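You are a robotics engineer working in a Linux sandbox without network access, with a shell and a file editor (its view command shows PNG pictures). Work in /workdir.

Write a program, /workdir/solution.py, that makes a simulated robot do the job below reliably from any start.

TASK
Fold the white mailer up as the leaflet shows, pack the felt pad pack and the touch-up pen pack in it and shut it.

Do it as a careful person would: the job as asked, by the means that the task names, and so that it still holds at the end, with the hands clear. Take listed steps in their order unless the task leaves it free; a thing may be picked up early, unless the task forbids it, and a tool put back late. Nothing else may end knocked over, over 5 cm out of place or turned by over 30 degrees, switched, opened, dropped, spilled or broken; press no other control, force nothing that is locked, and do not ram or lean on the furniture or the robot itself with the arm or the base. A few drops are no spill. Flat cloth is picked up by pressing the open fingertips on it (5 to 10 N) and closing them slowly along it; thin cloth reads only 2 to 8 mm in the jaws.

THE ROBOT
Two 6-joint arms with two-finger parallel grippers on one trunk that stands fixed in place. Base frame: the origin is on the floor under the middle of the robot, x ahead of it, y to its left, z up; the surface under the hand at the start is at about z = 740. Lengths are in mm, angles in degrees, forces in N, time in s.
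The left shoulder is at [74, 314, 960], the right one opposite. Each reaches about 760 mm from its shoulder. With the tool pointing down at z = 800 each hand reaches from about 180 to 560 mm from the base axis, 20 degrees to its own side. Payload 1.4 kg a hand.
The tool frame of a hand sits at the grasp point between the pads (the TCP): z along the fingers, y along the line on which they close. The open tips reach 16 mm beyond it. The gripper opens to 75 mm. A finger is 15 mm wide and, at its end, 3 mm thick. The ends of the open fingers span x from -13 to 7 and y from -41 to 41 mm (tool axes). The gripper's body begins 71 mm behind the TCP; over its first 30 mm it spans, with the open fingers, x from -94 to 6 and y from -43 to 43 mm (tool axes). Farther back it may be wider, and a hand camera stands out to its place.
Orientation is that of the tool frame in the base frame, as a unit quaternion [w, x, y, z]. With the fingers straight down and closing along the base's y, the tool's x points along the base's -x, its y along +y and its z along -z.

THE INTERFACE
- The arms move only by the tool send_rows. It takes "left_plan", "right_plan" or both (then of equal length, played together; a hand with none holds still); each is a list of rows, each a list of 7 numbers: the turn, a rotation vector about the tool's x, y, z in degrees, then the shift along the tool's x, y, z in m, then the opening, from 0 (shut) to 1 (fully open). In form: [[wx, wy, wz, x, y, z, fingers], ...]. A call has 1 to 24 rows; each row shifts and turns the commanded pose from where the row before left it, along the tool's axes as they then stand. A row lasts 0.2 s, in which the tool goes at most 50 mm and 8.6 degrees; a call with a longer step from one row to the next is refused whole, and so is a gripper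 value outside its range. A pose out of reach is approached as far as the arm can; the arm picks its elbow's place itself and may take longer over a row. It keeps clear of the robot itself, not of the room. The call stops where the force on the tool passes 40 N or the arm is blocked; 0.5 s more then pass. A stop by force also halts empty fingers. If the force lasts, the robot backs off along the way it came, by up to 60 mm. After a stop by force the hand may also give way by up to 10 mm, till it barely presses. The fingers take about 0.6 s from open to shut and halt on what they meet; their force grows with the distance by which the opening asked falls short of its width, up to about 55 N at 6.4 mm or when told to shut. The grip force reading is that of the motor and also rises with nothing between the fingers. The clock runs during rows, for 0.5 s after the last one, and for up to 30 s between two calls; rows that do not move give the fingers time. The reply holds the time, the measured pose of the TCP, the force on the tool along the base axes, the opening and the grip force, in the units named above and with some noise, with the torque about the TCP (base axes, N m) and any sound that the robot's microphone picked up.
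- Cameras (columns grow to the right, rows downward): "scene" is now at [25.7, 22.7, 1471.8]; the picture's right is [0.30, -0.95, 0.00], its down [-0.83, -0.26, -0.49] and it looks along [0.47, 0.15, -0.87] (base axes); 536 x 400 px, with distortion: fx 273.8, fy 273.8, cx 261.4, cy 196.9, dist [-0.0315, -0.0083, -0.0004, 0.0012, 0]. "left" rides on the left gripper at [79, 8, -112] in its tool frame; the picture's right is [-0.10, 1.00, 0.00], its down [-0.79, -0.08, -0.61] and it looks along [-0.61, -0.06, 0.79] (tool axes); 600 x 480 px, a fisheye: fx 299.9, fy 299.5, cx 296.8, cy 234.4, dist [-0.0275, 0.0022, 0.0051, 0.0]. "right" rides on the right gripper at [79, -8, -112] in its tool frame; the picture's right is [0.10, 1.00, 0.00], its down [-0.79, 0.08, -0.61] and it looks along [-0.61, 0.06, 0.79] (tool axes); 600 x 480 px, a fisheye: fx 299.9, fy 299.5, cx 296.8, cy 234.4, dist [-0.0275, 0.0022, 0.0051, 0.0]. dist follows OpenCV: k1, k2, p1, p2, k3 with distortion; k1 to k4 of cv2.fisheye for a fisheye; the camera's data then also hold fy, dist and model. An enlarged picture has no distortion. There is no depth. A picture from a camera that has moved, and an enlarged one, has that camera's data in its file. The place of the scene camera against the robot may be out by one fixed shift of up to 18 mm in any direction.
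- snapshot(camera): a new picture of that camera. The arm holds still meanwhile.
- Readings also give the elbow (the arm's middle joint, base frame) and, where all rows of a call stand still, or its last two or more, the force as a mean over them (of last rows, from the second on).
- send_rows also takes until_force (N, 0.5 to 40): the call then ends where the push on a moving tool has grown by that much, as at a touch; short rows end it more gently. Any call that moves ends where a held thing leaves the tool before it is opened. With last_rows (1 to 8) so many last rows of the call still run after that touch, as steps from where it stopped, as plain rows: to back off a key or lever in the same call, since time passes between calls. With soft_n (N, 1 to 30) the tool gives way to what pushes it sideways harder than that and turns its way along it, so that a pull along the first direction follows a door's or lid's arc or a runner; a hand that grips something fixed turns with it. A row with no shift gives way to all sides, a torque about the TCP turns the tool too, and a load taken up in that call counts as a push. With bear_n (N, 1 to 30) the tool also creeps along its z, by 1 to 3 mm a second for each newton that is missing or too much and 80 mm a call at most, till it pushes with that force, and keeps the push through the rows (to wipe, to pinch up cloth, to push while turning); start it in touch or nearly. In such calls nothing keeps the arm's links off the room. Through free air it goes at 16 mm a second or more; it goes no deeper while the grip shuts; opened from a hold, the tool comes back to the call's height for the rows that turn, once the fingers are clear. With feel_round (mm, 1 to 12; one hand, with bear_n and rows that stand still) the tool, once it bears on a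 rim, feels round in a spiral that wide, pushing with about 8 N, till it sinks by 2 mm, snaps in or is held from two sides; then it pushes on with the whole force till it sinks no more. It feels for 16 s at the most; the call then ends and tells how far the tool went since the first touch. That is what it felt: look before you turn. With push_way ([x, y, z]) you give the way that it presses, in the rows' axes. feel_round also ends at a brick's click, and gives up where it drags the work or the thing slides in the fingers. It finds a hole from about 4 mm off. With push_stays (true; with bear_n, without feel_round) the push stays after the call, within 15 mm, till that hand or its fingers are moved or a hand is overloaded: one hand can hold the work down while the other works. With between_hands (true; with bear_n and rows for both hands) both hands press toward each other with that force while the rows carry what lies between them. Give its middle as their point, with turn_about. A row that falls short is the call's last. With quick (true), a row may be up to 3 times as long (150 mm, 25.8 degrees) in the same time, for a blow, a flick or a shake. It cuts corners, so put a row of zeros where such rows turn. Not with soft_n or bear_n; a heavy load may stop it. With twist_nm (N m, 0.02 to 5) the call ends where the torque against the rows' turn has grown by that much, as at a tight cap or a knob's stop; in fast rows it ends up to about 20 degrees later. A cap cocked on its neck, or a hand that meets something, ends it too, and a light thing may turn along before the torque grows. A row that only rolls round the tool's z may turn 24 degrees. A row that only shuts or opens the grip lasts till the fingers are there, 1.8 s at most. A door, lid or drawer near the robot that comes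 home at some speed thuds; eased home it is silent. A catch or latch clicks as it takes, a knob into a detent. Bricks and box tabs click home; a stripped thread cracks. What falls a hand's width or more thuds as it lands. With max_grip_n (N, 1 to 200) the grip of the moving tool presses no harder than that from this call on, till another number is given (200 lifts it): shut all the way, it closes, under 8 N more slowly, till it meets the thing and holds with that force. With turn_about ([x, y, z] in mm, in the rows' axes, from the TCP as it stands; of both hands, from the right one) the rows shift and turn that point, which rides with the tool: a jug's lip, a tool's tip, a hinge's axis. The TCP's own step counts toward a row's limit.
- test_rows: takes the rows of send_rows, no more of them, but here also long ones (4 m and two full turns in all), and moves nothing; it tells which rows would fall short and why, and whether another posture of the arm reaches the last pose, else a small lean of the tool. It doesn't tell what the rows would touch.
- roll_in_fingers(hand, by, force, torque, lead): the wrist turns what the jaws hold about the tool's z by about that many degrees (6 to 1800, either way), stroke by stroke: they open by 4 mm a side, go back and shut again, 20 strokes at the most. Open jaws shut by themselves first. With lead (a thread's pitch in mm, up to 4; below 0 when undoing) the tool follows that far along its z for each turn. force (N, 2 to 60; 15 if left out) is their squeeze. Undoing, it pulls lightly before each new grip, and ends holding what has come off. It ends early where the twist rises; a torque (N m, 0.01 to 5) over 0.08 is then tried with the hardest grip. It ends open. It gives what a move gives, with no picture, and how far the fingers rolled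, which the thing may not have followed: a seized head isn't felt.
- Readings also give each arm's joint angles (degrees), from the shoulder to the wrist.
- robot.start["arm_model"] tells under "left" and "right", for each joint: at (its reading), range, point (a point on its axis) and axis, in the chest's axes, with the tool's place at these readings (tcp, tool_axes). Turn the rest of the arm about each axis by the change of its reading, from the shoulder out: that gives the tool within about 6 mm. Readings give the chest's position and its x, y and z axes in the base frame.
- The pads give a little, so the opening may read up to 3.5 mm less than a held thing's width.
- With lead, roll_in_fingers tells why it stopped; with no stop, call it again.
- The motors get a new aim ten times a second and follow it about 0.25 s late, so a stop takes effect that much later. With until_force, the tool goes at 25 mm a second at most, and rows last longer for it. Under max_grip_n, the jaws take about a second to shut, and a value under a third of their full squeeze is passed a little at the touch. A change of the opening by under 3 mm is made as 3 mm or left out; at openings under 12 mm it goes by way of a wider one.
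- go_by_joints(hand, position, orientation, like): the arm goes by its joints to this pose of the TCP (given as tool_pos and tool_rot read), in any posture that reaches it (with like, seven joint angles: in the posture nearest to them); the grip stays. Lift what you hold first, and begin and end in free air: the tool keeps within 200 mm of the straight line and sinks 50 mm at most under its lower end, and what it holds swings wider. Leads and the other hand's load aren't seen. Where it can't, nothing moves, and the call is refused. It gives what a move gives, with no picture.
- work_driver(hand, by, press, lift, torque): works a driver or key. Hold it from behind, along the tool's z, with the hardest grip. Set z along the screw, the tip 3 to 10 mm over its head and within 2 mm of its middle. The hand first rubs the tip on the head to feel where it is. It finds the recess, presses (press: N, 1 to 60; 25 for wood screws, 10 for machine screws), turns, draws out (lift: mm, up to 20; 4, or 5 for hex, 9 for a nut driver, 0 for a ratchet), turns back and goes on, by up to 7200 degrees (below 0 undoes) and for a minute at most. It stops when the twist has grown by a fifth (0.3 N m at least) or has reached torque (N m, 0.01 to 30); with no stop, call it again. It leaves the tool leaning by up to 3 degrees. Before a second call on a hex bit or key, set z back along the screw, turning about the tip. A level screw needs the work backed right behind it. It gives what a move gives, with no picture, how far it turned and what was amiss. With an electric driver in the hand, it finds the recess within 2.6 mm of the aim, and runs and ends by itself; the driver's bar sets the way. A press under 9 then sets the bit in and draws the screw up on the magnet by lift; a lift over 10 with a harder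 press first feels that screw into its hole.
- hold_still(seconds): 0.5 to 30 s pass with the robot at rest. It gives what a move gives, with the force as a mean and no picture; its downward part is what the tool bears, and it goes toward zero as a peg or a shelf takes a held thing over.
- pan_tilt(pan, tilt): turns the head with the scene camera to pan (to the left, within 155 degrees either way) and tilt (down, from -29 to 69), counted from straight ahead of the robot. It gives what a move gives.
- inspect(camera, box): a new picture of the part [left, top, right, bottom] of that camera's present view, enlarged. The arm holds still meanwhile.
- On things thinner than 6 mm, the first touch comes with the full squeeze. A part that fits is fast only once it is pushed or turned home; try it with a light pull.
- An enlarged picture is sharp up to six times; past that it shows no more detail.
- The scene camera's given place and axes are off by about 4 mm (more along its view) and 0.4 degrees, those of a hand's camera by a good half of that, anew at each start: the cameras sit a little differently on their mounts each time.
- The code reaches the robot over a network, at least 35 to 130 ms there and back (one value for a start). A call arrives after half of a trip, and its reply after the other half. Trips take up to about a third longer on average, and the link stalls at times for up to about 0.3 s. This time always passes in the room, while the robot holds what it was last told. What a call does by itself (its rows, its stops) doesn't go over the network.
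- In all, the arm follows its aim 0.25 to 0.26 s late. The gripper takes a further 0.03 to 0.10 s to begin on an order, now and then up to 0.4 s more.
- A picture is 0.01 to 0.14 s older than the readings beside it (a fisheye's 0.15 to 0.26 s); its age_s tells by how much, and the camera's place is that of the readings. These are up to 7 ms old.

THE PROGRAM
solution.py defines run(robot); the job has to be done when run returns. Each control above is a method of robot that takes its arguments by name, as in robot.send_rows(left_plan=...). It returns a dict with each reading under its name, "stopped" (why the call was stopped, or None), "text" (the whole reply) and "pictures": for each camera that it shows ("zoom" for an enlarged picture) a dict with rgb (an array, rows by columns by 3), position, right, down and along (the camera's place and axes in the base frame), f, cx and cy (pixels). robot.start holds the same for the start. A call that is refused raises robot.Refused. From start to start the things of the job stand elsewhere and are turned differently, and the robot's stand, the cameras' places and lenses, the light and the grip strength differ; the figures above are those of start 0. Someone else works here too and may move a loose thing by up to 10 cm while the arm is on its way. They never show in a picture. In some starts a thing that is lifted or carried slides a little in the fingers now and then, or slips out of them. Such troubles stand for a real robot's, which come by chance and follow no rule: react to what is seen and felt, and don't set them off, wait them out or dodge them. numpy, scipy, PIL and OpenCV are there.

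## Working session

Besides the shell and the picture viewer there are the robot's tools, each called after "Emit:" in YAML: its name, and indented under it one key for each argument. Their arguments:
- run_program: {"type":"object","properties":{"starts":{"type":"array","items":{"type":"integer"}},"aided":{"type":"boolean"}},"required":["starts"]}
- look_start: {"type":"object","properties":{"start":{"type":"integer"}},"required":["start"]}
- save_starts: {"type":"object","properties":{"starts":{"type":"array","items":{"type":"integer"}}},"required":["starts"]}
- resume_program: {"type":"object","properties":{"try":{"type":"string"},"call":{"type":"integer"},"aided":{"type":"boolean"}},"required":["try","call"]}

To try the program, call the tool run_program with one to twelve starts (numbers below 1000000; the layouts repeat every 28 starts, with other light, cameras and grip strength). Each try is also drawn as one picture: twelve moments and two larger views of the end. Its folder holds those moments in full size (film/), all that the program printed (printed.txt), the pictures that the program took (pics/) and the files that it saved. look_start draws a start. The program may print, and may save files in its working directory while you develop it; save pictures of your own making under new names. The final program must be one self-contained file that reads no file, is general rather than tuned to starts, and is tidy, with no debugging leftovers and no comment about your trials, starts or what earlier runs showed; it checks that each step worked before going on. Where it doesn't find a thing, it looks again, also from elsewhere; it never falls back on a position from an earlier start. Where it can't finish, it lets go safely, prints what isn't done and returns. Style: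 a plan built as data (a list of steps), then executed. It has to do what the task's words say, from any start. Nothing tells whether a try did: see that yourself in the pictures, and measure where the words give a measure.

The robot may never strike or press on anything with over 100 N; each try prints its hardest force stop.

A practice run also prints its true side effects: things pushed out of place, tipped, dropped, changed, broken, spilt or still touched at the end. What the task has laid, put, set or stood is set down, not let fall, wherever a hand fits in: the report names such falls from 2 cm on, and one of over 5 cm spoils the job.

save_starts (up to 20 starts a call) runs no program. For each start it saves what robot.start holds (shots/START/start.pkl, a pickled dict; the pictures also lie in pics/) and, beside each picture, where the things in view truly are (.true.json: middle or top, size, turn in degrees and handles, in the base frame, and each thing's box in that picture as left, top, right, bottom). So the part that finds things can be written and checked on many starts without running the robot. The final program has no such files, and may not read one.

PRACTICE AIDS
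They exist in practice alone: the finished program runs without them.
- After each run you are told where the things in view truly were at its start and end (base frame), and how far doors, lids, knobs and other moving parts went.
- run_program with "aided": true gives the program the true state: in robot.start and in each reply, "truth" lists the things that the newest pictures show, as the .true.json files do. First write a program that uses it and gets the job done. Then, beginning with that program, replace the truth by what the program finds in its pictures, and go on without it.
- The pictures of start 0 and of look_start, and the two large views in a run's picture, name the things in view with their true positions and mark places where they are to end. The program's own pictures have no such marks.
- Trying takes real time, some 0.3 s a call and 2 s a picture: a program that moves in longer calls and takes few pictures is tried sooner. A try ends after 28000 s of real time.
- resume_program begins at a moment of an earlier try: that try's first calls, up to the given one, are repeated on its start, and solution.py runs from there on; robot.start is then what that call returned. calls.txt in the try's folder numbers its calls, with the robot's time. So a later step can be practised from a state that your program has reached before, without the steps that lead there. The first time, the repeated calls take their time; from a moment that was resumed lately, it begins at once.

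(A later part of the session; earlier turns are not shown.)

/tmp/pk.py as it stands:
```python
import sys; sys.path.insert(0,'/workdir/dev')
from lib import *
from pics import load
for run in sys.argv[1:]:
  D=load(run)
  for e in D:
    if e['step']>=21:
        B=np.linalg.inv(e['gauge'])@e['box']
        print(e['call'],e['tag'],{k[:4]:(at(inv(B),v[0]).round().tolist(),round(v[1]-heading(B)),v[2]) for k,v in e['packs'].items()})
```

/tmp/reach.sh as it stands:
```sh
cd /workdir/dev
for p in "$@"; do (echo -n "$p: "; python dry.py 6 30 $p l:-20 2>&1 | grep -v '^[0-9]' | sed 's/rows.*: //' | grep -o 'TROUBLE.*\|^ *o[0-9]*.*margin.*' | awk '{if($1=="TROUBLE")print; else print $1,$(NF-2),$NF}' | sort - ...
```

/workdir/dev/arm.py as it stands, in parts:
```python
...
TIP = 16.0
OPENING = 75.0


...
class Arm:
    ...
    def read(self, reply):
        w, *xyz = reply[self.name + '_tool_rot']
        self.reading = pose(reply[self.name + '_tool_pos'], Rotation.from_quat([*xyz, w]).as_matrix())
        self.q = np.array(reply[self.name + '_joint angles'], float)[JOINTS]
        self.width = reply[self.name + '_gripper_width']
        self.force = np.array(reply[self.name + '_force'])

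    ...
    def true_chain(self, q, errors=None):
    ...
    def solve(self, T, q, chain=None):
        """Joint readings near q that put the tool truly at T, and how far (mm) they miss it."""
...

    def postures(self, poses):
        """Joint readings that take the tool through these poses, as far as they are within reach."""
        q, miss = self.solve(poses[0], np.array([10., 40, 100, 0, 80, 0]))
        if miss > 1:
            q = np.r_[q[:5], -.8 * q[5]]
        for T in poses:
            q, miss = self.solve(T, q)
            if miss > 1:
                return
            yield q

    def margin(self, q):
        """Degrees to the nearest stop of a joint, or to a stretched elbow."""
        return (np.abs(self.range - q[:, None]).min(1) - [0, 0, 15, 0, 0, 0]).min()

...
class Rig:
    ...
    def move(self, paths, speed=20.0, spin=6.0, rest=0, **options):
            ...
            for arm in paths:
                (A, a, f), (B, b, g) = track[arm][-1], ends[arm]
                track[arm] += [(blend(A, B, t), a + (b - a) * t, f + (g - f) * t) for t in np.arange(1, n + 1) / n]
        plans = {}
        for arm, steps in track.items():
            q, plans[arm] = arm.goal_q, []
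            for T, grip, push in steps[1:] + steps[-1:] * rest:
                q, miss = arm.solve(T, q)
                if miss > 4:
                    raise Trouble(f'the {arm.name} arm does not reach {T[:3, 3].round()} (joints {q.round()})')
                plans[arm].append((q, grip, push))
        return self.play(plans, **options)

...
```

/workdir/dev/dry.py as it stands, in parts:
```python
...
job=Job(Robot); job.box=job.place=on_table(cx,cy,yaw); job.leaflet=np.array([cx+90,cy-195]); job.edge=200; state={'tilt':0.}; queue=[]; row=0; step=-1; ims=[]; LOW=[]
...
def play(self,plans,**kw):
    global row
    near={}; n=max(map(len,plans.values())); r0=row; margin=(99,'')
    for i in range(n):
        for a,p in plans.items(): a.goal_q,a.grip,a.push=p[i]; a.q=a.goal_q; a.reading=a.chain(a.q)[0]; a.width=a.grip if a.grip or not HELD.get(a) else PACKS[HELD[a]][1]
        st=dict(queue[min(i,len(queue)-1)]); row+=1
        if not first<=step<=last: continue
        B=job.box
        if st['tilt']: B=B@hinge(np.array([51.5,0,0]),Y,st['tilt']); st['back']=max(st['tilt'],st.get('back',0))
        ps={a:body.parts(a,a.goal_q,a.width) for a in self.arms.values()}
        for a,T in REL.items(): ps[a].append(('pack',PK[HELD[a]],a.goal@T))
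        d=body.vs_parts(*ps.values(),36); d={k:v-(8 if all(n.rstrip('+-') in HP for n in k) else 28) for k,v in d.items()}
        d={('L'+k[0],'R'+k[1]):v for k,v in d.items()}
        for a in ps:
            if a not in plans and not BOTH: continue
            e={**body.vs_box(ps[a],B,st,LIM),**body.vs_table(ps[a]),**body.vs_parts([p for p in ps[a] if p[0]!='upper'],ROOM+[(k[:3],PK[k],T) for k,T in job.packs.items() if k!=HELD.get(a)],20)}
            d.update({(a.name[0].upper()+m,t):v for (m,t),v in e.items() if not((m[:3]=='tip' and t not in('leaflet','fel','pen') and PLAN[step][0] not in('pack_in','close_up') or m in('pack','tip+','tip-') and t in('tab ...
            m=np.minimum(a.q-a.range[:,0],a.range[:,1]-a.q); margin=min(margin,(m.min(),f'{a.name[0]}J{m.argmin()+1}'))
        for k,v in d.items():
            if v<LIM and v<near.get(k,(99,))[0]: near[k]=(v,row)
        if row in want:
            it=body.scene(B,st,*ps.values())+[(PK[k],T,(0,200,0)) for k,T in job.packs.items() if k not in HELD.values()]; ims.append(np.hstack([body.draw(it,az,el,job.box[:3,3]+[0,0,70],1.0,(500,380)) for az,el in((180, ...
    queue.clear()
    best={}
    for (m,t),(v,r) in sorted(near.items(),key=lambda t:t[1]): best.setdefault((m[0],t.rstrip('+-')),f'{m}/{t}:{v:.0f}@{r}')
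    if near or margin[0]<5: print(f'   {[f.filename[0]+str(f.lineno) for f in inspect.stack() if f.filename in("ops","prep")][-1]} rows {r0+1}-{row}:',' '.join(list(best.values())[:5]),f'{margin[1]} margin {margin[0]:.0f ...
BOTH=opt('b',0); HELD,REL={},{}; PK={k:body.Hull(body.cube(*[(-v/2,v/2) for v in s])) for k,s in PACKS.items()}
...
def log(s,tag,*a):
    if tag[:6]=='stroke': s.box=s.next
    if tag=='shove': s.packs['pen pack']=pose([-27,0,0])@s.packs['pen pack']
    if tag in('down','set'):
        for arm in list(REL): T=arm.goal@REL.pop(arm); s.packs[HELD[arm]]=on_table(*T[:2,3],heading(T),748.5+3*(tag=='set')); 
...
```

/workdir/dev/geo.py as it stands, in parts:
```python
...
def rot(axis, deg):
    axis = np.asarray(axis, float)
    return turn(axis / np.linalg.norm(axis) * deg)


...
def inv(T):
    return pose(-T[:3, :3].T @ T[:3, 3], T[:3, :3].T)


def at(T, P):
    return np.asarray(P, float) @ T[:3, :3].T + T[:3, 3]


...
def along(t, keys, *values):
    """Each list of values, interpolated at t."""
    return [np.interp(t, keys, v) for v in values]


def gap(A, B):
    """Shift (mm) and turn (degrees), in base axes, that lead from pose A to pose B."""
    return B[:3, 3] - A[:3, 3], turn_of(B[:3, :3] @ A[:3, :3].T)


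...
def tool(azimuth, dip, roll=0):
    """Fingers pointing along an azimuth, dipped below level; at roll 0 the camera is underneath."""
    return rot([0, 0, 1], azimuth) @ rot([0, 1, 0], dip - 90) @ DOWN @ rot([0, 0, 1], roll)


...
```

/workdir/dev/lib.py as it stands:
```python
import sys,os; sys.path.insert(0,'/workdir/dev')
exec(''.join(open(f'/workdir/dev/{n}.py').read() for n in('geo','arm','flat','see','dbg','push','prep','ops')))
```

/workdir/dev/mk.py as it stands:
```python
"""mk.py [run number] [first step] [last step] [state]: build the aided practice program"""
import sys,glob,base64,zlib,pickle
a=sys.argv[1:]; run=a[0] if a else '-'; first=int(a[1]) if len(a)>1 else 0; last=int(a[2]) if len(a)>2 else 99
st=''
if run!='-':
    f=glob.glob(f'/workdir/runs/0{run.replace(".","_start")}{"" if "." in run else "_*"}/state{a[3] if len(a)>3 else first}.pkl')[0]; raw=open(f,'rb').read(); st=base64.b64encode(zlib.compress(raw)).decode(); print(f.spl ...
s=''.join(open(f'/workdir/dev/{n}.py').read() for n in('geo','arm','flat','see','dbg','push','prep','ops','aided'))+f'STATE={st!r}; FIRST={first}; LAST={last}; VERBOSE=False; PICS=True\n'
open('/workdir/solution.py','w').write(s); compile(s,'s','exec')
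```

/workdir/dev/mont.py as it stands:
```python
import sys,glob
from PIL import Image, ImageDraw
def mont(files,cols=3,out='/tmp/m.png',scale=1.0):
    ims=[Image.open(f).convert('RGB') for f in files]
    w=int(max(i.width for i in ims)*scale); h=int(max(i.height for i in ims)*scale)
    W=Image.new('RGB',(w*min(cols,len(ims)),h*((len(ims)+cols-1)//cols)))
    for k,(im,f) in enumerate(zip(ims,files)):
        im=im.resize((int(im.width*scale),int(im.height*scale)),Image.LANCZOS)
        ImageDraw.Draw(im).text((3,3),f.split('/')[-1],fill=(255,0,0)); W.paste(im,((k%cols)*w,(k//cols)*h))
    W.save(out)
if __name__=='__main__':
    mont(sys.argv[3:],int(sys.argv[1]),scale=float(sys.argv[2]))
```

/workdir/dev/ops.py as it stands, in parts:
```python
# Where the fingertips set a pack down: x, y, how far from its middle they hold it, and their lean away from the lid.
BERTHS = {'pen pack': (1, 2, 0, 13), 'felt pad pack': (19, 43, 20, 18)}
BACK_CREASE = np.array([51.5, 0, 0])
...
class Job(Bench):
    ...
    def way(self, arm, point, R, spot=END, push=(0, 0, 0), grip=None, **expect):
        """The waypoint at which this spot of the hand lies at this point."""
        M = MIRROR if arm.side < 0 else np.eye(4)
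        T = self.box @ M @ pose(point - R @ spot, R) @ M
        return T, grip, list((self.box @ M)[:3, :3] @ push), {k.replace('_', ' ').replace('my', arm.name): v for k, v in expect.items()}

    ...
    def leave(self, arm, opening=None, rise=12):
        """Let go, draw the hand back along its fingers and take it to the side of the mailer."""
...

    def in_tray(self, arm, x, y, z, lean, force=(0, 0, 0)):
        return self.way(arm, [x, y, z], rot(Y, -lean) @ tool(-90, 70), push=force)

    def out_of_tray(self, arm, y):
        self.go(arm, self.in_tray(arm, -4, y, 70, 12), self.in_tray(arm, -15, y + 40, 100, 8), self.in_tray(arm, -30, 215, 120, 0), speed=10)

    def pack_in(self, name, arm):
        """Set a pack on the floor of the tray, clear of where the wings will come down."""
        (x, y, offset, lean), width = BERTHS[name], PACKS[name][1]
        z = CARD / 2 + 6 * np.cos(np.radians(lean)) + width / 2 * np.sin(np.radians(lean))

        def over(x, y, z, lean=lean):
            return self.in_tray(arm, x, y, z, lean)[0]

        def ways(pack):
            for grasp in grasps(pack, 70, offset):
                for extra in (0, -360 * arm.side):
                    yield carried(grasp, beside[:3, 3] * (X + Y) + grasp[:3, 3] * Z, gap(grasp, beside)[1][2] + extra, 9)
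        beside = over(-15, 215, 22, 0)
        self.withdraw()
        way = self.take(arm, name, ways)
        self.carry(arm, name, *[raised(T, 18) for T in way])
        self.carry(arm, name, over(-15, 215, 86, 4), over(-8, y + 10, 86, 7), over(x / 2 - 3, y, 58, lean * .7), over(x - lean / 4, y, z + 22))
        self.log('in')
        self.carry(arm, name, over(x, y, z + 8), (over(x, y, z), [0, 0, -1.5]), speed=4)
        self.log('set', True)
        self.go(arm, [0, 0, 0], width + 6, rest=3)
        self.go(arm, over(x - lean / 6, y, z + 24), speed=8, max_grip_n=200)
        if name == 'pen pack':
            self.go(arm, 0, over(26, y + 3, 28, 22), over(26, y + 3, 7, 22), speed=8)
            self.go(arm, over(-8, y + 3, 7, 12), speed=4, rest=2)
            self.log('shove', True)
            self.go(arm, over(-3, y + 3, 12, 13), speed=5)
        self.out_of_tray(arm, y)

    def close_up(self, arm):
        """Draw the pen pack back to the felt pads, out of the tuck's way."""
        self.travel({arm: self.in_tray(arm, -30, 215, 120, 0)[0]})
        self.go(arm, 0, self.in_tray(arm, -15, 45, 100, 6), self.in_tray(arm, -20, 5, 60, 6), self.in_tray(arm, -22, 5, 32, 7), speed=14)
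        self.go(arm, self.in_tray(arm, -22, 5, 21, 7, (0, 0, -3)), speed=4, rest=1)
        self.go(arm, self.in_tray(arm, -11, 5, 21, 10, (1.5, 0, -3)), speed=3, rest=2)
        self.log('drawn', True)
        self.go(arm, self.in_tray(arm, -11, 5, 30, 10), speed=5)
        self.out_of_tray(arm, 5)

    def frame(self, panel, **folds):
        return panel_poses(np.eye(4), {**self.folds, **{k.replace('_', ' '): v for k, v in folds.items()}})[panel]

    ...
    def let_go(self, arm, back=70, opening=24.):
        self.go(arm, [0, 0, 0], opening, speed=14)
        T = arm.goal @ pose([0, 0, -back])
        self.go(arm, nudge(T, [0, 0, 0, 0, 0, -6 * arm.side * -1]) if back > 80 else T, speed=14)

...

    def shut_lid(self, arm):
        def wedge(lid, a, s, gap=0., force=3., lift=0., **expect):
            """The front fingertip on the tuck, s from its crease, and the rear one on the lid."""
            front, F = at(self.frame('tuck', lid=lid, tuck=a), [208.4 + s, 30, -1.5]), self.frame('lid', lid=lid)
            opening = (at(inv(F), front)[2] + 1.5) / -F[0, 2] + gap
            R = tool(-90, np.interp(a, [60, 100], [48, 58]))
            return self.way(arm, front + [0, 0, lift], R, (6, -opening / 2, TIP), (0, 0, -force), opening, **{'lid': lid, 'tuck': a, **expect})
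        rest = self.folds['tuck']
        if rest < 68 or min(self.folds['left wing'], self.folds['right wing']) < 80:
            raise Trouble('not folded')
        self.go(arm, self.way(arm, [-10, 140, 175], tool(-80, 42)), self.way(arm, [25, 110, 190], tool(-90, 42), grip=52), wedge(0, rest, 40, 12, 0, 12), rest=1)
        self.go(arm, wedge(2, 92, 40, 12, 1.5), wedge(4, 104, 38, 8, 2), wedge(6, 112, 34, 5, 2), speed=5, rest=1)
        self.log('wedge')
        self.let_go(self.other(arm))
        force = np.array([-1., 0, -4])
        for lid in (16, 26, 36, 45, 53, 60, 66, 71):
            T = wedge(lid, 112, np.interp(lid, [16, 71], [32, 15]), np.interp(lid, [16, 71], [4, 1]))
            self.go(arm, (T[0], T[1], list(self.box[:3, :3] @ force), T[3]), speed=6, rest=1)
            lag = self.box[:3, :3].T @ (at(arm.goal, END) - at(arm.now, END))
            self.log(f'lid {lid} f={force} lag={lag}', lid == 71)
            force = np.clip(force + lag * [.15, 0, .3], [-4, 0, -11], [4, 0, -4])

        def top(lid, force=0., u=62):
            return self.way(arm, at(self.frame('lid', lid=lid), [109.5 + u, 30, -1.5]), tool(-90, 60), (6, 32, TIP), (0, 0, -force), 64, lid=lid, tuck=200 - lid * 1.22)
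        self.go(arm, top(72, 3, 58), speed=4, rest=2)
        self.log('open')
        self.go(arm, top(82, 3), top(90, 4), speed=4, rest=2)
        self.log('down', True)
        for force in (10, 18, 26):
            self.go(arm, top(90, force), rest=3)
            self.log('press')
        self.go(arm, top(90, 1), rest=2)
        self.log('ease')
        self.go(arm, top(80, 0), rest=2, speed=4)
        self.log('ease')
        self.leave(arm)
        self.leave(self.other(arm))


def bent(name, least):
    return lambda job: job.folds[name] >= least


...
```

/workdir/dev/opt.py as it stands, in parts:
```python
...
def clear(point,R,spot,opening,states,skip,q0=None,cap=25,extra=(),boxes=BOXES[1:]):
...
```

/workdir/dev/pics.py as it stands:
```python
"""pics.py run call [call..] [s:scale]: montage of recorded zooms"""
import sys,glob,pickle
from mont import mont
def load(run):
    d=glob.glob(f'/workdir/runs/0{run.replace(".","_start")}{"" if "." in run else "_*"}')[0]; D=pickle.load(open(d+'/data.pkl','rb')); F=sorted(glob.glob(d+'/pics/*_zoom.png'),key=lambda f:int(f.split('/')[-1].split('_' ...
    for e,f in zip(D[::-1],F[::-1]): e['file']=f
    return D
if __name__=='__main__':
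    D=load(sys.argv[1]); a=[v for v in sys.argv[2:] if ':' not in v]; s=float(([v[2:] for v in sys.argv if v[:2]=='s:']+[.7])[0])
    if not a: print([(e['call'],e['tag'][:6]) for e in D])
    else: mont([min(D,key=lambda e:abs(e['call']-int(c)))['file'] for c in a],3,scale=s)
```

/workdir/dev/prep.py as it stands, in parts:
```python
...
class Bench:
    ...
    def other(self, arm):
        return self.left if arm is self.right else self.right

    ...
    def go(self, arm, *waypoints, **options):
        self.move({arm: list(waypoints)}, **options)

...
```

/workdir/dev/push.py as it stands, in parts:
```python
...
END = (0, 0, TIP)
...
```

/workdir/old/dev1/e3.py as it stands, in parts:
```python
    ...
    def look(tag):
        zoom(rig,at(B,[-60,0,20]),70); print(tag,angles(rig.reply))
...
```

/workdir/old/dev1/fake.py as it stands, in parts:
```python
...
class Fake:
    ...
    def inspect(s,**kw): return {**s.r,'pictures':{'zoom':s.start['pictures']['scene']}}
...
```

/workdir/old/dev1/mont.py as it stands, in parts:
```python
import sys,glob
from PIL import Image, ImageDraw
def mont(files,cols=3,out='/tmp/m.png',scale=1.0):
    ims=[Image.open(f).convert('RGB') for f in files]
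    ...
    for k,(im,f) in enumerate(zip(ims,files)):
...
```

```bash
cd /workdir/dev; python - <<'E'
s=open('ops.py').read()
a=s.index("    def shut_lid("); b=s.index("def bent(")
s=s[:a]+'''    def shut_lid(self, arm):
        """Bring the lid down with its corner wedged between the fingers, which keeps the tuck bent till it is inside."""
        def wedge(lid, tuck, s, slack, force, lift=0.):
            """The front fingertip on the tuck, s from its crease, and the rear one on the lid."""
            front, F = at(self.frame('tuck', lid=lid, tuck=tuck), [208.4 + s, 20, -1.5]), self.frame('lid', lid=lid)
            opening = (at(inv(F), front)[2] + 1.5) / -F[0, 2] + slack
            R = tool(-90, np.interp(tuck, [60, 100], [48, 58]))
            return self.way(arm, front + [0, 0, lift], R, (6, -opening / 2, TIP), (0, 0, -force), opening, lid=lid, tuck=tuck)

        def top(lid, force, u=62):
            return self.way(arm, at(self.frame('lid', lid=lid), [109.5 + u, 20, -1.5]), tool(-90, 60), (6, 32, TIP), (0, 0, -force), 64,
                            lid=lid, tuck=200 - lid * 1.22)

        def depth(lid):
            return np.interp(lid, [6, 16, 71], [34, 32, 15])
        lid, tuck = self.folds['lid'], self.folds['tuck']
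        s = depth(lid + 6)
        self.go(arm, self.way(arm, [-10, 140, 175], tool(-80, 42)), self.way(arm, [25 - lid, 110, 190], tool(-90, 42), grip=52))
        self.go(arm, wedge(lid, tuck, s + 6, 12, 0, 12), rest=1)
        self.go(arm, wedge(lid + 2, 92, s + 6, 12, 1.5), wedge(lid + 4, 104, s + 4, 8, 2), wedge(lid + 6, 112, s, 5, 2), speed=5, rest=1)
        self.log('wedge')
        if self.holds[self.other(arm)]:
            self.let_go(self.other(arm))
        aim = lid + 6
        for _ in range(8):
            aims = np.linspace(aim, min(max(aim, lid + 6) + 18, 74), 3)
            self.go(arm, *[wedge(a, 112, depth(a), np.interp(a, [16, 71], [4, 1]), np.interp(a, [10, 60], [4, 5])) for a in aims[1:]], speed=6, rest=1)
            self.log('lid %d' % aims[-1])
            self.look()
            lid = self.folds['lid']
            aim = min(aims[-1], lid + 8)
            if lid > 62:
                break
        self.go(arm, top(lid + 4, 3, 58), speed=4, rest=2)
        self.log('open')
        self.go(arm, top(82, 3), top(90, 4), speed=4, rest=2)
        self.log('down', True)
        self.go(arm, top(90, 12 + 6 * self.tries), rest=4)
        self.log('press')
        self.go(arm, top(90, 0), top(80, 0), speed=4)
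        self.log('ease')
        self.leave(arm)
        if self.holds[self.other(arm)]:
            self.leave(self.other(arm))


'''+s[b:]
open('ops.py','w').write(s)
E
python dry.py 28 28 440 50 0 l:4; python mk.py 75 21; bash /tmp/reach.sh "440 90 0" "450 90 -4"
```

```text
28 shut_lid ('left',) row 2338
   o414 rows 2364-2365: Rtip+/front:-6@2364 
075_start10 call 439
440 90 0: TROUBLE the right arm does not reach [515. -32. 879.] (joints [ 28.  71.  12.  87.  66. -78.]) ['ops192', 'prep47', 'prep42'];
450 90 -4: TROUBLE the left arm does not reach [618. 191. 797.] (joints [-5. 92. 11. 51. 26. 23.]) ['ops174', 'prep47', 'prep42'];
```

Emit:
resume_program:
  try: "075_start10"
  call: 439
  aided: true

```text
start 10: the program ran to its end; ended at 1012 s after 143 calls; force stops 0; side effects: none; picture: runs/076_start10/film.png
truly, at the start (base frame, mm): white mailer middle [428.0, 120.0, 741.0], turned 158.0 degrees; felt pad pack middle [365.0, -318.0, 748.0], turned -48.0 degrees; white mailer inside top [426.0, 116.0, 743.0], turned 158.0 degrees; touch-up pen pack middle [378.0, 398.0, 748.0], turned 151.0 degrees; white mailer tuck flap middle [339.0, -97.0, 741.0], turned to -0.0 degrees (shut 90.0, open 0.0); white mailer lid middle [367.0, -27.0, 741.0], turned to -0.0 degrees (shut 90.0, open 0.0); white mailer right lid wing middle [272.0, 12.0, 741.0], turned to 0.0 degrees (shut 90.0, open 0.0); white mailer left lid wing middle [462.0, -67.0, 741.0], turned to 0.0 degrees (shut 90.0, open 0.0); white mailer right front ear middle [354.0, 236.0, 741.0], turned to -0.0 degrees (shut 90.0, open 0.0); white mailer back wall middle [397.0, 46.0, 741.0], turned to -0.0 degrees (shut 90.0, open 0.0); white mailer right outer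 wall middle [315.0, 167.0, 741.0], turned to -0.0 degrees (shut 90.0, open 0.0); white mailer right wall top middle [285.0, 179.0, 741.0], turned to -0.0 degrees (shut 90.0, open 0.0); white mailer right inner wall middle [256.0, 191.0, 741.0], turned to -0.0 degrees (shut 90.0, open 0.0); white mailer right back ear middle [294.0, 90.0, 741.0], turned to 0.0 degrees (shut 90.0, open 0.0); white mailer front wall middle [458.0, 194.0, 741.0], turned to 0.0 degrees (shut 90.0, open 0.0); white mailer left back ear middle [502.0, 4.0, 741.0], turned to 0.0 degrees (shut 90.0, open 0.0)
truly, at the end (base frame, mm): white mailer middle [437.0, 71.0, 741.0], turned -82.0 degrees; felt pad pack middle [462.0, 46.0, 751.0], turned 98.0 degrees; touch-up pen pack middle [416.0, 78.0, 756.0], turned 91.0 degrees; white mailer right wall top middle [449.0, -19.0, 800.0], turned to 80.8 degrees (shut 90.0, open 0.0); white mailer right front ear middle [420.0, -22.0, 769.0], turned to 89.4 degrees (shut 90.0, open 0.0); white mailer right outer wall middle [450.0, -22.0, 771.0], turned to 89.6 degrees (shut 90.0, open 0.0); white mailer left wall top middle [424.0, 160.0, 800.0], turned to 80.6 degrees (shut 90.0, open 0.0); white mailer right inner wall middle [449.0, -15.0, 772.0], turned to 98.4 degrees (shut 90.0, open 0.0); white mailer right lid wing middle [449.0, -8.0, 777.0], turned to 96.9 degrees (shut 90.0, open 0.0); white mailer left front ear middle [395.0, 156.0, 769.0], turned to 89.4 degrees (shut 90.0, open 0.0); white mailer left outer wall middle [424.0, 163.0, 771.0], turned to 89.6 degrees (shut 90.0, open 0.0); white mailer left inner wall middle [425.0, 156.0, 772.0], turned to 98.6 degrees (shut 90.0, open 0.0); white mailer left lid wing middle [427.0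, 150.0, 777.0], turned to 94.6 degrees (shut 90.0, open 0.0); white mailer lid middle [437.0, 71.0, 798.0], turned to 91.0 degrees (shut 90.0, open 0.0); white mailer front wall middle [385.0, 64.0, 770.0], turned to 89.1 degrees (shut 90.0, open 0.0); white mailer tuck flap middle [388.0, 64.0, 770.0], turned to 88.6 degrees (shut 90.0, open 0.0)
truly, parts that move: white mailer tuck flap turns from 90 (shut) to 0 (open) degrees: -0 at the start, -0 to 160.7 on the way, 88.6 at the end; white mailer lid turns from 90 (shut) to 0 (open) degrees: -0 at the start, -4 to 91.4 on the way, 91 at the end; white mailer right lid wing turns from 90 (shut) to 0 (open) degrees: 0 at the start, 0 to 167 on the way, 96.9 at the end; white mailer left lid wing turns from 90 (shut) to 0 (open) degrees: 0 at the start, -16.1 to 161.6 on the way, 94.6 at the end; white mailer right front ear turns from 90 (shut) to 0 (open) degrees: -0 at the start, -11 to 172 on the way, 89.4 at the end; white mailer back wall turns from 90 (shut) to 0 (open) degrees: -0 at the start, -0 to 92.7 on the way, 91.3 at the end; white mailer right outer wall turns from 90 (shut) to 0 (open) degrees: -0 at the start, -0 to 90.6 on the way, 89.6 at the end; white mailer right wall top turns from 90 (shut) to 0 (open) degrees: -0 at the start, -0 to 98.5 on the way, 80.8 at the end
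again 28 shut_lid ('left',)
end call 582 front=89 back=91 lid=91 tuck=93 lfe=89 lbe=89 lw=95 lo=90 lt=81 li=99 rfe=89 rbe=90 rw=97 ro=90 rt=81 ri=98
```

```bash
cd /workdir/dev; python /tmp/pk.py 76; sed -n '/== 28/,$p' ../runs/076*/log.txt | cut -c1-110; python pics.py 76
```

```text
454 set {'felt': ([-109.0, -393.0, 7.0], -51, 0), 'touc': ([-3.0, 11.0, 15.0], 90, 13)}
459 shove {'felt': ([-109.0, -393.0, 7.0], -51, 0), 'touc': ([-26.0, 9.0, 10.0], 98, 0)}
463 look {'felt': ([-108.0, -393.0, 7.0], -51, 0), 'touc': ([-26.0, 9.0, 10.0], 98, 0)}
475 set {'felt': ([20.0, -27.0, 17.0], 90, 18), 'touc': ([-18.0, 10.0, 15.0], 85, 90)}
479 look {'felt': ([22.0, -27.0, 10.0], 89, 0), 'touc': ([-19.0, 11.0, 15.0], 82, 90)}
484 drawn {'felt': ([22.0, -27.0, 10.0], 89, 0), 'touc': ([-19.0, 11.0, 15.0], 82, 90)}
488 look {'felt': ([22.0, -27.0, 10.0], 89, 0), 'touc': ([-19.0, 12.0, 15.0], 82, 90)}
504 tuck {'felt': ([22.0, -27.0, 11.0], 89, 1), 'touc': ([-18.0, 10.0, 17.0], 82, 91)}
506 look {'felt': ([22.0, -28.0, 10.0], 89, 0), 'touc': ([-19.0, 10.0, 15.0], 82, 90)}
520 look {'felt': ([21.0, -27.0, 10.0], 89, 0), 'touc': ([-20.0, 10.0, 15.0], 82, 90)}
521 look {'felt': ([21.0, -27.0, 10.0], 89, 0), 'touc': ([-20.0, 10.0, 15.0], 82, 90)}
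526 look {'felt': ([21.0, -28.0, 11.0], 89, 0), 'touc': ([-20.0, 11.0, 15.0], 82, 90)}
540 look {'felt': ([21.0, -27.0, 10.0], 89, 0), 'touc': ([-19.0, 10.0, 15.0], 82, 90)}
541 look {'felt': ([21.0, -27.0, 10.0], 89, 0), 'touc': ([-19.0, 10.0, 15.0], 82, 90)}
548 look {'felt': ([22.0, -27.0, 10.0], 89, 0), 'touc': ([-19.0, 10.0, 15.0], 82, 90)}
550 look {'felt': ([22.0, -27.0, 10.0], 89, 0), 'touc': ([-19.0, 10.0, 15.0], 83, 90)}
552 look {'felt': ([21.0, -27.0, 10.0], 89, 0), 'touc': ([-19.0, 10.0, 15.0], 83, 90)}
554 look {'felt': ([21.0, -27.0, 10.0], 89, 0), 'touc': ([-19.0, 10.0, 15.0], 83, 90)}
556 look {'felt': ([21.0, -27.0, 10.0], 89, 0), 'touc': ([-19.0, 10.0, 15.0], 82, 90)}
559 down {'felt': ([21.0, -28.0, 10.0], 90, 0), 'touc': ([-20.0, 10.0, 15.0], 83, 90)}
568 look {'felt': ([22.0, -28.0, 10.0], 89, 0), 'touc': ([-19.0, 10.0, 15.0], 82, 90)}
573 look {'felt': ([21.0, -28.0, 10.0], 90, 0), 'touc': ([-20.0, 10.0, 15.0], 83, 90)}
576 down {'felt': ([22.0, -28.0, 10.0], 90, 0), 'touc': ([-20.0, 10.0, 15.0], 82, 90)}
582 look {'felt': ([21.0, -28.0, 10.0], 90, 0), 'touc': ([-20.0, 10.0, 15.0], 83, 90)}
== 28 shut_lid ('left',) call 541 try 0
  544 wedge: back=90 lid=2 tuck=112 | l[ 34  16 146]w38
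  547 lid 22: back=91 lid=10 rw=97 tuck=120 | l[ 17  16 133]w35
  look [450.8  84.7] 2.9 front=90 back=91 lid=10 tuck=120 lfe=90 lbe=89 lw=95 lo=90 lt=81 li=99 rfe=90 rbe=90 
  549 lid 36: lid=23 tuck=124 | l[  5  16 119]w36
  look [450.8  84.7] 2.9 front=90 back=91 lid=23 tuck=124 lfe=90 lbe=89 lw=95 lo=90 lt=81 li=99 rfe=90 rbe=90 
  551 lid 49: lid=39 tuck=123 @461,80,741 | l[ -8  15 106]w36
  look [450.5  84.7] 3.0 front=90 back=91 lid=39 tuck=123 lfe=90 lbe=89 lw=95 lo=90 lt=81 li=99 rfe=90 rbe=90 
  553 lid 65: lid=57 tuck=117 @462,80,741 | l[-16  16  85]w46
  look [450.9  84.6] 2.8 front=90 back=91 lid=57 tuck=117 lfe=90 lbe=89 lw=95 lo=90 lt=81 li=99 rfe=90 rbe=90 
  555 lid 74: lid=71 tuck=103 @463,80,741 | l[-14  17  71]w64
  look [451.7  84.6] 2.5 front=90 back=91 lid=71 tuck=103 lfe=90 lbe=89 lw=95 lo=90 lt=81 li=99 rfe=90 rbe=90 
  557 open: lid=65 tuck=105 @447,81,741 y6 | l[-33  17  76]w64
  559 down: lid=83 tuck=96 | l[-37  16  63]w64
  560 press: front=89 lfe=89 lid=87 rfe=89 tuck=93 | l[-38  18  59]w64
  561 ease: lid=72 tuck=102 @445,81,741 y7 | l[-38  15  72]w64
  look [434.1  85.8] 6.4 front=90 back=91 lid=72 tuck=102 lfe=89 lbe=89 lw=95 lo=90 lt=81 li=99 rfe=89 rbe=90 
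== 28 shut_lid ('left',) call 568 try 1
  571 wedge: lid=87 tuck=92 @452,75,741 y6 | l[-1 17 64]w75
  572 lid 74: lfe=90 lid=81 tuck=97 @450,77,741 | l[-14  20  67]w63
  look [439.1  81.9] 5.9 front=89 back=91 lid=81 tuck=97 lfe=90 lbe=89 lw=95 lo=90 lt=81 li=99 rfe=89 rbe=90 r
  574 open: lid=82 @440,70,741 y7 | l[-33  17  66]w63
  576 down: lfe=89 lid=86 tuck=93 @437,71,741 y8 | l[-40  18  62]w63
  577 press: lid=91 tuck=88 | l[-41  21  56]w63
  578 ease: tuck=89 | l[-41  16  72]w63
  look [426.   75.6] 7.6 front=89 back=91 lid=91 tuck=93 lfe=89 lbe=89 lw=95 lo=90 lt=81 li=99 rfe=89 rbe=90 r
[(454, 'set'), (459, 'shove'), (463, 'look'), (475, 'set'), (479, 'look'), (484, 'drawn'), (488, 'look'), (504, 'tuck'), (506, 'look'), (520, 'look'), (521, 'look'), (526, 'look'), (540, 'look'), (541, 'look'), (548, 'look'), (550, 'look'), (552, 'look'), (554, 'look'), (556, 'look'), (559, 'down'), (568, 'look'), (573, 'look'), (576, 'down'), (582, 'look')]
```

```bash
cd /workdir/dev; python - <<'E'
s=open('ops.py').read()
s=s.replace("'pen pack': (1, 2, 0, 13)","'pen pack': (1, -2, 0, 13)")
s=s.replace('''    def in_tray(self, arm, x, y, z, lean, force=(0, 0, 0)):
        return self.way(arm, [x, y, z], rot(Y, -lean) @ tool(-90, 70), push=force)''','''    def in_tray(self, arm, x, y, z, lean, force=(0, 0, 0), twist=0):
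        return self.way(arm, [x, y, z], rot(Z, twist) @ rot(Y, -lean) @ tool(-90, 70), push=force)''')
a=s.index("            self.go(arm, 0, over(26"); b=s.index("        self.out_of_tray(arm, y)")
s=s[:a]+'''            self.go(arm, 0, over(26, 2, 28, 22), self.in_tray(arm, 26, 2, 7, 24, twist=-8), speed=8)
            self.go(arm, self.in_tray(arm, -10, 2, 7, 12, twist=-8), speed=4, rest=2)
            self.log('shove', True)
            self.go(arm, over(-3, 2, 12, 13), speed=5)
'''+s[b:]
a=s.index("    def shut_lid("); b=s.index("def bent(")
s=s[:a]+'''    def wedge(self, arm, lid, tuck, s, slack, force, lift=0.):
        """The front fingertip on the tuck, s from its crease, and the rear one on the lid.
        From 45 degrees on, the hand turns with the lid."""
        level = min(lid, 45)
        front, F = at(self.frame('tuck', lid=level, tuck=tuck), [208.4 + s, 20, -1.5]), self.frame('lid', lid=level)
        opening = (at(inv(F), front)[2] + 1.5) / -F[0, 2] + slack
        on = self.frame('lid', lid=lid) @ inv(F)
        R = on[:3, :3] @ tool(-90, np.interp(tuck, [60, 100], [48, 58]))
        return self.way(arm, at(on, front) + lift * Z, R, (6, -opening / 2, TIP), (0, 0, -force), opening, lid=lid, tuck=tuck)

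    def tuck_in(self, arm):
        """Bring the lid down with its corner wedged between the fingers, which keeps the tuck bent till it is inside."""
        def depth(lid):
            return np.interp(lid, [6, 16, 45], [34, 32, 22])
        lid, tuck = self.folds['lid'], self.folds['tuck']
        aim, s = lid + 6, depth(lid + 6)
        self.go(arm, self.way(arm, [-10, 140, 175], tool(-80, 42)), self.way(arm, [25 - lid, 110, 190], tool(-90, 42), grip=52))
        self.go(arm, self.wedge(arm, lid, tuck, s + 6, 12, 0, 12 + lid / 2), rest=1)
        self.go(arm, self.wedge(arm, lid + 2, 92, s + 6, 12, 1.5), self.wedge(arm, lid + 4, 104, s + 4, 8, 2),
                self.wedge(arm, aim, 112, s, 5, 2), speed=5, rest=1)
        self.log('wedge')
        if self.holds[self.other(arm)]:
            self.let_go(self.other(arm))
        for _ in range(8):
            aims = np.linspace(aim, min(max(aim, lid + 6) + 18, 76), 3)[1:]
            self.go(arm, *[self.wedge(arm, a, 112, depth(a), *along(a, [16, 60], [4, 2], [4, 5])) for a in aims], speed=6, rest=1)
            self.log('lid %d' % aims[-1])
            self.look()
            lid = self.folds['lid']
            aim = min(aims[-1], lid + 8)
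            if lid > 62:
                return

    def shut_lid(self, arm):
        """Press the lid home with the rear fingertip, which stays where it lay in the wedge."""
        def top(lid, force, lean=5., lift=0.):
            point = at(self.frame('lid', lid=lid), [109.5 + u, 20, -1.5]) + lift * Z
            return self.way(arm, point, rot(Y, -lean) @ tool(-90, 58), (6, 30, TIP), (0, 0, -force), 60, lid=lid, tuck=200 - lid * 1.22)
        lid, u = self.folds['lid'], 72
        if lid < 64:
            self.tuck_in(arm)
            lid = self.folds['lid']
            tip = at(inv(self.box @ self.frame('lid')) @ arm.now, [6, arm.side * arm.width / 2, TIP])
            u = np.clip(tip[0] - 109.5, 55, 80)
        else:
            self.go(arm, self.way(arm, [-30, 120, 140], tool(-85, 50), grip=60), top(lid, 0, lift=25))
        self.go(arm, top(lid + 3, 3, 15), speed=4, rest=2)
        self.log('open u=%d' % u)
        self.go(arm, top(max(lid, 82), 3, 10), top(90, 4), speed=4, rest=2)
        self.log('down', True)
        self.go(arm, top(90, 20 + 6 * self.tries), rest=4)
        self.log('press')
        self.go(arm, top(90, 0), top(90, 0, lift=12), speed=4)
        self.log('ease')
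        for each in (arm, self.other(arm)):
            self.leave(each)


'''+s[b:]
open('ops.py','w').write(s)
E
python dry.py 21 21 440 50 0 l:4;python dry.py 28 28 440 50 0 l:4; python mk.py 75 21
```

```text
21 pack_in ('pen pack', 'left') row 1694
   o307 rows 1826-1832: Lcarriage-/front:4@1831 
   o309 rows 1833-1838: Lcarriage-/front:3@1835 
   o313 rows 1852-1862: Lfinger-/front:-1@1860 
   o315 rows 1863-1864: Lfinger-/front:3@1863 
28 shut_lid ('left',) row 2339
   o432 rows 2365-2366: Rtip+/front:-6@2365 
075_start10 call 439
```

Emit:
resume_program:
  try: "075_start10"
  call: 439
  aided: true

```text
start 10: the program ran to its end; ended at 993 s after 129 calls; force stops 0; side effects: none; picture: runs/077_start10/film.png
truly, at the start (base frame, mm): white mailer middle [428.0, 120.0, 741.0], turned 158.0 degrees; felt pad pack middle [365.0, -318.0, 748.0], turned -48.0 degrees; white mailer inside top [426.0, 116.0, 743.0], turned 158.0 degrees; touch-up pen pack middle [378.0, 398.0, 748.0], turned 151.0 degrees; white mailer tuck flap middle [339.0, -97.0, 741.0], turned to -0.0 degrees (shut 90.0, open 0.0); white mailer lid middle [367.0, -27.0, 741.0], turned to -0.0 degrees (shut 90.0, open 0.0); white mailer right lid wing middle [272.0, 12.0, 741.0], turned to 0.0 degrees (shut 90.0, open 0.0); white mailer left lid wing middle [462.0, -67.0, 741.0], turned to 0.0 degrees (shut 90.0, open 0.0); white mailer right front ear middle [354.0, 236.0, 741.0], turned to -0.0 degrees (shut 90.0, open 0.0); white mailer back wall middle [397.0, 46.0, 741.0], turned to -0.0 degrees (shut 90.0, open 0.0); white mailer right outer wall middle [315.0, 167.0, 741.0], turned to -0.0 degrees (shut 90.0, open 0.0); white mailer right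 wall top middle [285.0, 179.0, 741.0], turned to -0.0 degrees (shut 90.0, open 0.0); white mailer right inner wall middle [256.0, 191.0, 741.0], turned to -0.0 degrees (shut 90.0, open 0.0); white mailer right back ear middle [294.0, 90.0, 741.0], turned to 0.0 degrees (shut 90.0, open 0.0); white mailer front wall middle [458.0, 194.0, 741.0], turned to 0.0 degrees (shut 90.0, open 0.0); white mailer left back ear middle [502.0, 4.0, 741.0], turned to 0.0 degrees (shut 90.0, open 0.0)
truly, at the end (base frame, mm): white mailer middle [444.0, 84.0, 741.0], turned -84.0 degrees; felt pad pack middle [466.0, 59.0, 751.0], turned 96.0 degrees; touch-up pen pack middle [424.0, 87.0, 751.0], turned 87.0 degrees; white mailer left wall top middle [434.0, 174.0, 800.0], turned to 80.6 degrees (shut 90.0, open 0.0); white mailer right wall top middle [453.0, -5.0, 800.0], turned to 80.8 degrees (shut 90.0, open 0.0); white mailer right front ear middle [424.0, -8.0, 769.0], turned to 89.4 degrees (shut 90.0, open 0.0); white mailer left front ear middle [405.0, 171.0, 769.0], turned to 89.4 degrees (shut 90.0, open 0.0); white mailer left outer wall middle [434.0, 177.0, 771.0], turned to 89.6 degrees (shut 90.0, open 0.0); white mailer right outer wall middle [454.0, -9.0, 771.0], turned to 89.6 degrees (shut 90.0, open 0.0); white mailer left inner wall middle [435.0, 170.0, 772.0], turned to 98.6 degrees (shut 90.0, open 0.0); white mailer right inner wall middle [453.0, -2.0, 772.0], turned to 98.4 degrees (shut 90.0, open 0.0); white mailer left lid wing middle [437.0, 164.0, 776.0], turned to 96.2 degrees (shut 90.0, open 0.0); white mailer right lid wing middle [453.0, 5.0, 776.0], turned to 96.9 degrees (shut 90.0, open 0.0); white mailer lid middle [444.0, 84.0,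 797.0], turned to 91.4 degrees (shut 90.0, open 0.0); white mailer front wall middle [392.0, 79.0, 770.0], turned to 89.3 degrees (shut 90.0, open 0.0); white mailer tuck flap middle [395.0, 79.0, 769.0], turned to 88.1 degrees (shut 90.0, open 0.0)
truly, parts that move: white mailer tuck flap turns from 90 (shut) to 0 (open) degrees: -0 at the start, -0 to 160.1 on the way, 88.1 at the end; white mailer lid turns from 90 (shut) to 0 (open) degrees: -0 at the start, -3.6 to 91.5 on the way, 91.4 at the end; white mailer right lid wing turns from 90 (shut) to 0 (open) degrees: 0 at the start, 0 to 166.2 on the way, 96.9 at the end; white mailer left lid wing turns from 90 (shut) to 0 (open) degrees: 0 at the start, -0.6 to 164.2 on the way, 96.2 at the end; white mailer right front ear turns from 90 (shut) to 0 (open) degrees: -0 at the start, -0 to 89.7 on the way, 89.4 at the end; white mailer back wall turns from 90 (shut) to 0 (open) degrees: -0 at the start, -0 to 91.3 on the way, 91.2 at the end; white mailer right outer wall turns from 90 (shut) to 0 (open) degrees: -0 at the start, -0 to 89.6 on the way, 89.6 at the end; white mailer right wall top turns from 90 (shut) to 0 (open) degrees: -0 at the start, -0 to 80.8 on the way, 80.8 at the end
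end call 568 front=89 back=91 lid=91 tuck=92 lfe=89 lbe=89 lw=96 lo=90 lt=81 li=99 rfe=89 rbe=90 rw=97 ro=90 rt=81 ri=98
```

```bash
cd /workdir/dev; python /tmp/pk.py 77 | sed -n '1,7p;$p'; sed -n '/== 28/,$p' ../runs/077*/log.txt | grep -v '  look'| cut -c1-110; python pics.py 77 484 548 552 568 s:.6
```

```text
454 set {'felt': ([-109.0, -393.0, 7.0], -51, 0), 'touc': ([-2.0, 5.0, 16.0], 90, 14)}
459 shove {'felt': ([-110.0, -392.0, 7.0], -51, 0), 'touc': ([-26.0, 7.0, 10.0], 86, 0)}
463 look {'felt': ([-110.0, -392.0, 7.0], -51, 0), 'touc': ([-27.0, 7.0, 10.0], 86, 0)}
475 set {'felt': ([15.0, -25.0, 17.0], 90, 17), 'touc': ([-27.0, 7.0, 10.0], 86, 0)}
479 look {'felt': ([19.0, -24.0, 10.0], 90, 0), 'touc': ([-26.0, 7.0, 10.0], 86, 0)}
484 drawn {'felt': ([19.0, -25.0, 10.0], 90, 0), 'touc': ([-20.0, 6.0, 10.0], 81, 0)}
488 look {'felt': ([19.0, -25.0, 10.0], 90, 0), 'touc': ([-20.0, 6.0, 10.0], 81, 0)}
568 look {'felt': ([19.0, -28.0, 10.0], 90, 0), 'touc': ([-20.0, 5.0, 10.0], 81, 0)}
== 28 shut_lid ('left',) call 541 try 0
  544 wedge: back=90 lid=2 tuck=112 | l[ 34  15 145]w38
  547 lid 22: back=91 lid=11 rw=97 tuck=120 @460,81,741 y4 | l[ 17  15 133]w35
    549 {} stopped in row 6 (left hand): the held thing left the tool; the commanded pose is now the measured 
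  550 lid 37: lid=24 tuck=128 @454,80,741 | l[ -1  15 117]w35
  552 lid 49: lid=45 tuck=120 @453,80,741 | l[-15  15 102]w35
    554 {} stopped in row 3 (left hand): the held thing left the tool; the commanded pose is now the measured 
  555 lid 68: lid=68 tuck=117 @449,82,741 y5 | l[-31  17  77]w35
  557 open u=64: lid=65 tuck=105 @446,83,741 | l[-37  16  76]w60
  559 down: front=89 lfe=89 lid=88 rfe=89 tuck=92 | l[-42  16  58]w60
  560 press: lid=92 tuck=88 @444,84,741 y6 | l[-47  21  52]w60
  561 ease: lid=91 | l[-46  16  69]w60
```

View /tmp/m.png

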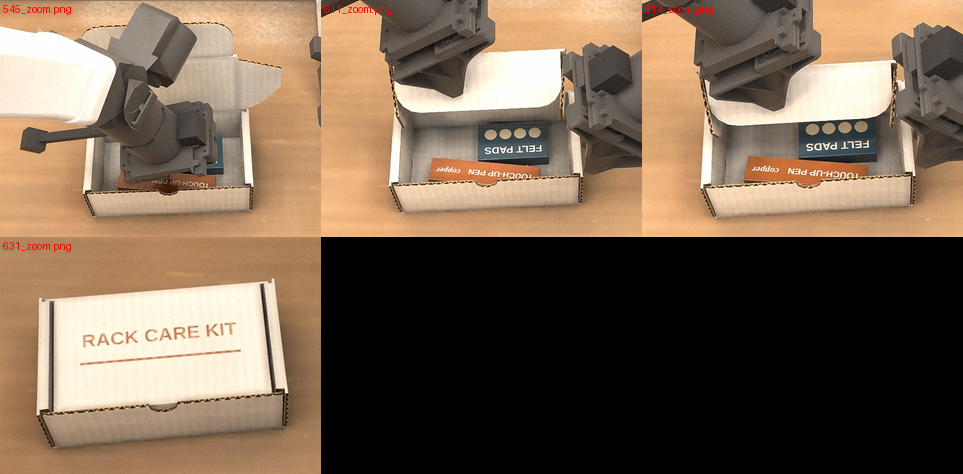

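```bash
cd /workdir/dev; grep -n "solve(" *.py | grep -v linalg; grep -n "^END\|^HAND =" *.py; python - <<'E'
import pickle,numpy as np
s=pickle.load(open('/workdir/shots/6/start.pkl','rb')); print(np.array(s['arm_model']['left']['range']))
E
cat push.py | head -40
```

```text
arm.py:84:    def solve(self, T, q, chain=None):
arm.py:100:        q, miss = self.solve(poses[0], np.array([10., 40, 100, 0, 80, 0]))
arm.py:104:            q, miss = self.solve(T, q)
arm.py:178:                q, miss = arm.solve(T, q)
scan.py:9:    q=a.solve(job.way(a,[-60,230,130],tool(-60,55))[0],np.array([10,40,100,0,80,20.])*[a.side,1,1,1,1,a.side])[0]
scan.py:11:    for t in(.25,.5,.75,1): q,miss=a.solve(blend(H,T,t),q)
push.py:4:END = (0, 0, TIP)
push.py:5:HAND = np.array([(x, y, z) for y in (-1, 1) for x, y, z in ((0, 41 * y, 16), (-30, 62 * y, -56), (-94, 50 * y, -60),
[[-148.  173.]
 [ -88.  118.]
 [   0.    0.]
 [   2.  175.]
 [ -88.   88.]
 [   2.  178.]
 [-118.  118.]]


# ---------------------------------------------------------------- pushing the flat blank about
END = (0, 0, TIP)
HAND = np.array([(x, y, z) for y in (-1, 1) for x, y, z in ((0, 41 * y, 16), (-30, 62 * y, -56), (-94, 50 * y, -60),
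                                                            (105, 22 * y, -112), (-44, 30 * y, -195))])
# Places on the cut edges with room for a fingertip, and the way in which it pushes there.
RIMS = np.array([[(x, s * y), (u, s * v)] for s in (1, -1) for x, y, u, v in (
    (47.5, 185, -1, 0), (-47.5, 185, 1, 0), (30, 213, 0, -1), (-25, 213, 0, -1), (-77, 136.6, 0, -1),
    (77, 136.6, 0, -1), (-109.4, 72, 1, 0), (-109.4, 30, 1, 0), (169, 130.3, 0, -1), (193, 106, -.94, -.33),
    (144, 124, .55, -.83), (228, 77, 0, -1), (259.8, 35, -1, 0))]) @ np.eye(2, 3)
HUB, GYRATION = np.array([38., 0, 0]), 130.  # the middle of the blank's weight, and how far that spreads


def tips_at(point, R, spot=END):
    return pose(point - R @ spot, R)


def raised(T, height):
    return pose([0, 0, height]) @ T


def off_leaflet(leaflet, points):
    """The least distance of these points from the leaflet, which leans back from its near left corner."""
    x, y, z = np.moveaxis(np.asarray(points), -1, 0)
    ahead, beside = leaflet[0] + .5 * (z - TABLE) - x, y - leaflet[1]
    return np.where((ahead > 0) & (beside > 0), np.hypot(ahead, beside), np.maximum(ahead, beside)).min(-1)


def twist_between(A, B):
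    """The slide (mm) and turn (mm at the radius of gyration) of the blank's hub from pose A to pose B."""
    T = inv(A @ pose(HUB)) @ B @ pose(HUB)
    return np.array([*T[:2, 3], np.radians(heading(T)) * GYRATION])


def push_misfits(twist):
    """For each two places on the edge, how far pushes there fall short of moving the blank this way."""
    cones = [[(*f[:2], np.cross(point - HUB, f)[2] / GYRATION) for f in push + np.cross([[0, 0, -.5], [0, 0, .5]], push)]
             for point, push in RIMS]
    misfit = np.ones((len(RIMS),) * 2)
```

```bash
cd /workdir/dev; python - <<'E'
s=open('arm.py').read()
a=s.index("    def solve("); b=s.index("    def postures(")
s=s[:a]+'''    def solve(self, T, q):
        """Joint readings near q that put the tool truly at T, and by how much (mm and degrees) they miss it.
        At the end of its reach the hand leans, rather than that the fingertips fall short."""
        low, high = self.range[:, 0] + [2, 2, 16, 2, 2, 2], self.range[:, 1] - 2
        for _ in range(25):
            here, axes, points = self.true_chain(q)
            d, w = at(T, END) - at(here, END), gap(here, T)[1]
            J, free = np.r_[np.radians(np.cross(axes, at(here, END) - points)).T, axes.T * .5], np.ones(6, bool)
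            for _ in range(2):
                step = np.linalg.solve((J * free).T @ (J * free) + .005 * np.eye(6), (J * free).T @ np.r_[d, w * .5])
                free &= np.where(step < 0, q > low, q < high)
            if np.abs(step).max() < .01:
                break
            q = np.clip(q + step * min(1, 20 / np.abs(step).max()), low, high)
        return q, np.linalg.norm(np.r_[d, w])

'''+s[b:]
s=s.replace("OPENING = 75.0\n","END = (0, 0, TIP)\nOPENING = 75.0\n").replace("if miss > 4:","if miss > 12:").replace("""                plans[arm].append((q, grip, push))""","""                self.strain = max(getattr(self, 'strain', 0), miss)
                plans[arm].append((q, grip, push))""")
s=s.replace("        if miss > 1:\n            q = np.r_","        if miss > .5:\n            q = np.r_").replace("            if miss > 1:\n                return","            if miss > .5:\n                return")
open('arm.py','w').write(s)
s=open('push.py').read().replace("END = (0, 0, TIP)\n",""); open('push.py','w').write(s)
s=open('dry.py').read()
s=s.replace("    queue.clear()\n","    queue.clear()\n    if getattr(self,'strain',0)>1.5 and first<=step<=last: print('   STRAIN',[f.filename[0]+str(f.lineno) for f in inspect.stack() if f.filename in('ops','prep')][-1],margin[1],round(self.strain))\n    self.strain=0\n")
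s=s.replace("if not first<=step<=last: continue\n        B=job.box","if not first<=step<=last: continue\n        if LIM<-10:\n            for a in plans: m=np.minimum(a.q-a.range[:,0]-[0,0,14,0,0,0],a.range[:,1]-a.q); margin=min(margin,(m.min(),f'{a.name[0]}J{m.argmin()+1}'))\n            continue\n        B=job.box")
s=s.replace("if near or margin[0]<5: print","if LIM>-10 and (near or margin[0]<5): print")
open('dry.py','w').write(s)
s=open('ops.py').read()
s=s.replace("twist=-8","twist=-6")
a=s.index("        self.go(arm, 0, self.in_tray(arm, -15, 45, 100, 6)"); b=s.index("    def frame(")
s=s[:a]+'''        self.go(arm, 0, self.in_tray(arm, -15, 45, 100, 6), self.in_tray(arm, -20, -10, 60, 6), self.in_tray(arm, -22, -10, 32, 7), speed=14)
        self.go(arm, self.in_tray(arm, -22, -10, 21, 7, (0, 0, -3)), speed=4, rest=1)
        self.go(arm, self.in_tray(arm, -11, -10, 21, 10, (1.5, 0, -3)), speed=3, rest=2)
        self.log('drawn', True)
        self.go(arm, self.in_tray(arm, -11, -10, 30, 10), speed=5)
        self.out_of_tray(arm, -10)

'''+s[b:]
open('ops.py','w').write(s)
E
cat > reach.sh <<'E'
cd /workdir/dev
one(){ echo "$1: $(python dry.py ${A:-6} ${B:-40} $1 l:-20 2>&1 | grep -v '^[0-9]' | sed 's/ *STRAIN //' | tr '\n' ';')"; }
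export -f one; printf '%s\n' "$@" | xargs -P2 -I{} bash -c 'one "{}"'
E
time bash reach.sh "440 90 0" "455 95 -6" "455 95 6" "415 15 5" "415 95 -5" "460 15 -6" "460 15 6" "415 15 -5"
```

```text
455 95 -6: o172 lJ3 4;o174 lJ3 9;TROUBLE the left arm does not reach [548. 179. 857.] (joints [ -4.  83.  18.  86.  17. -19.]) ['ops180', 'prep47', 'prep42'];
440 90 0: o192 rJ3 2;
455 95 6: o137 rJ3 3;o190 rJ3 6;o191 rJ3 3;o192 rJ3 9;o194 rJ3 3;
415 15 5: 
415 95 -5: 
460 15 -6: o172 lJ3 3;o174 lJ3 5;o180 lJ3 4;o190 lJ4 3;o192 lJ4 4;o172 lJ3 4;o174 lJ3 4;o180 lJ3 4;
460 15 6: o190 rJ4 3;o192 rJ4 5;
415 15 -5: 
real	0m21.393s
user	0m38.187s
sys	0m0.482s
```

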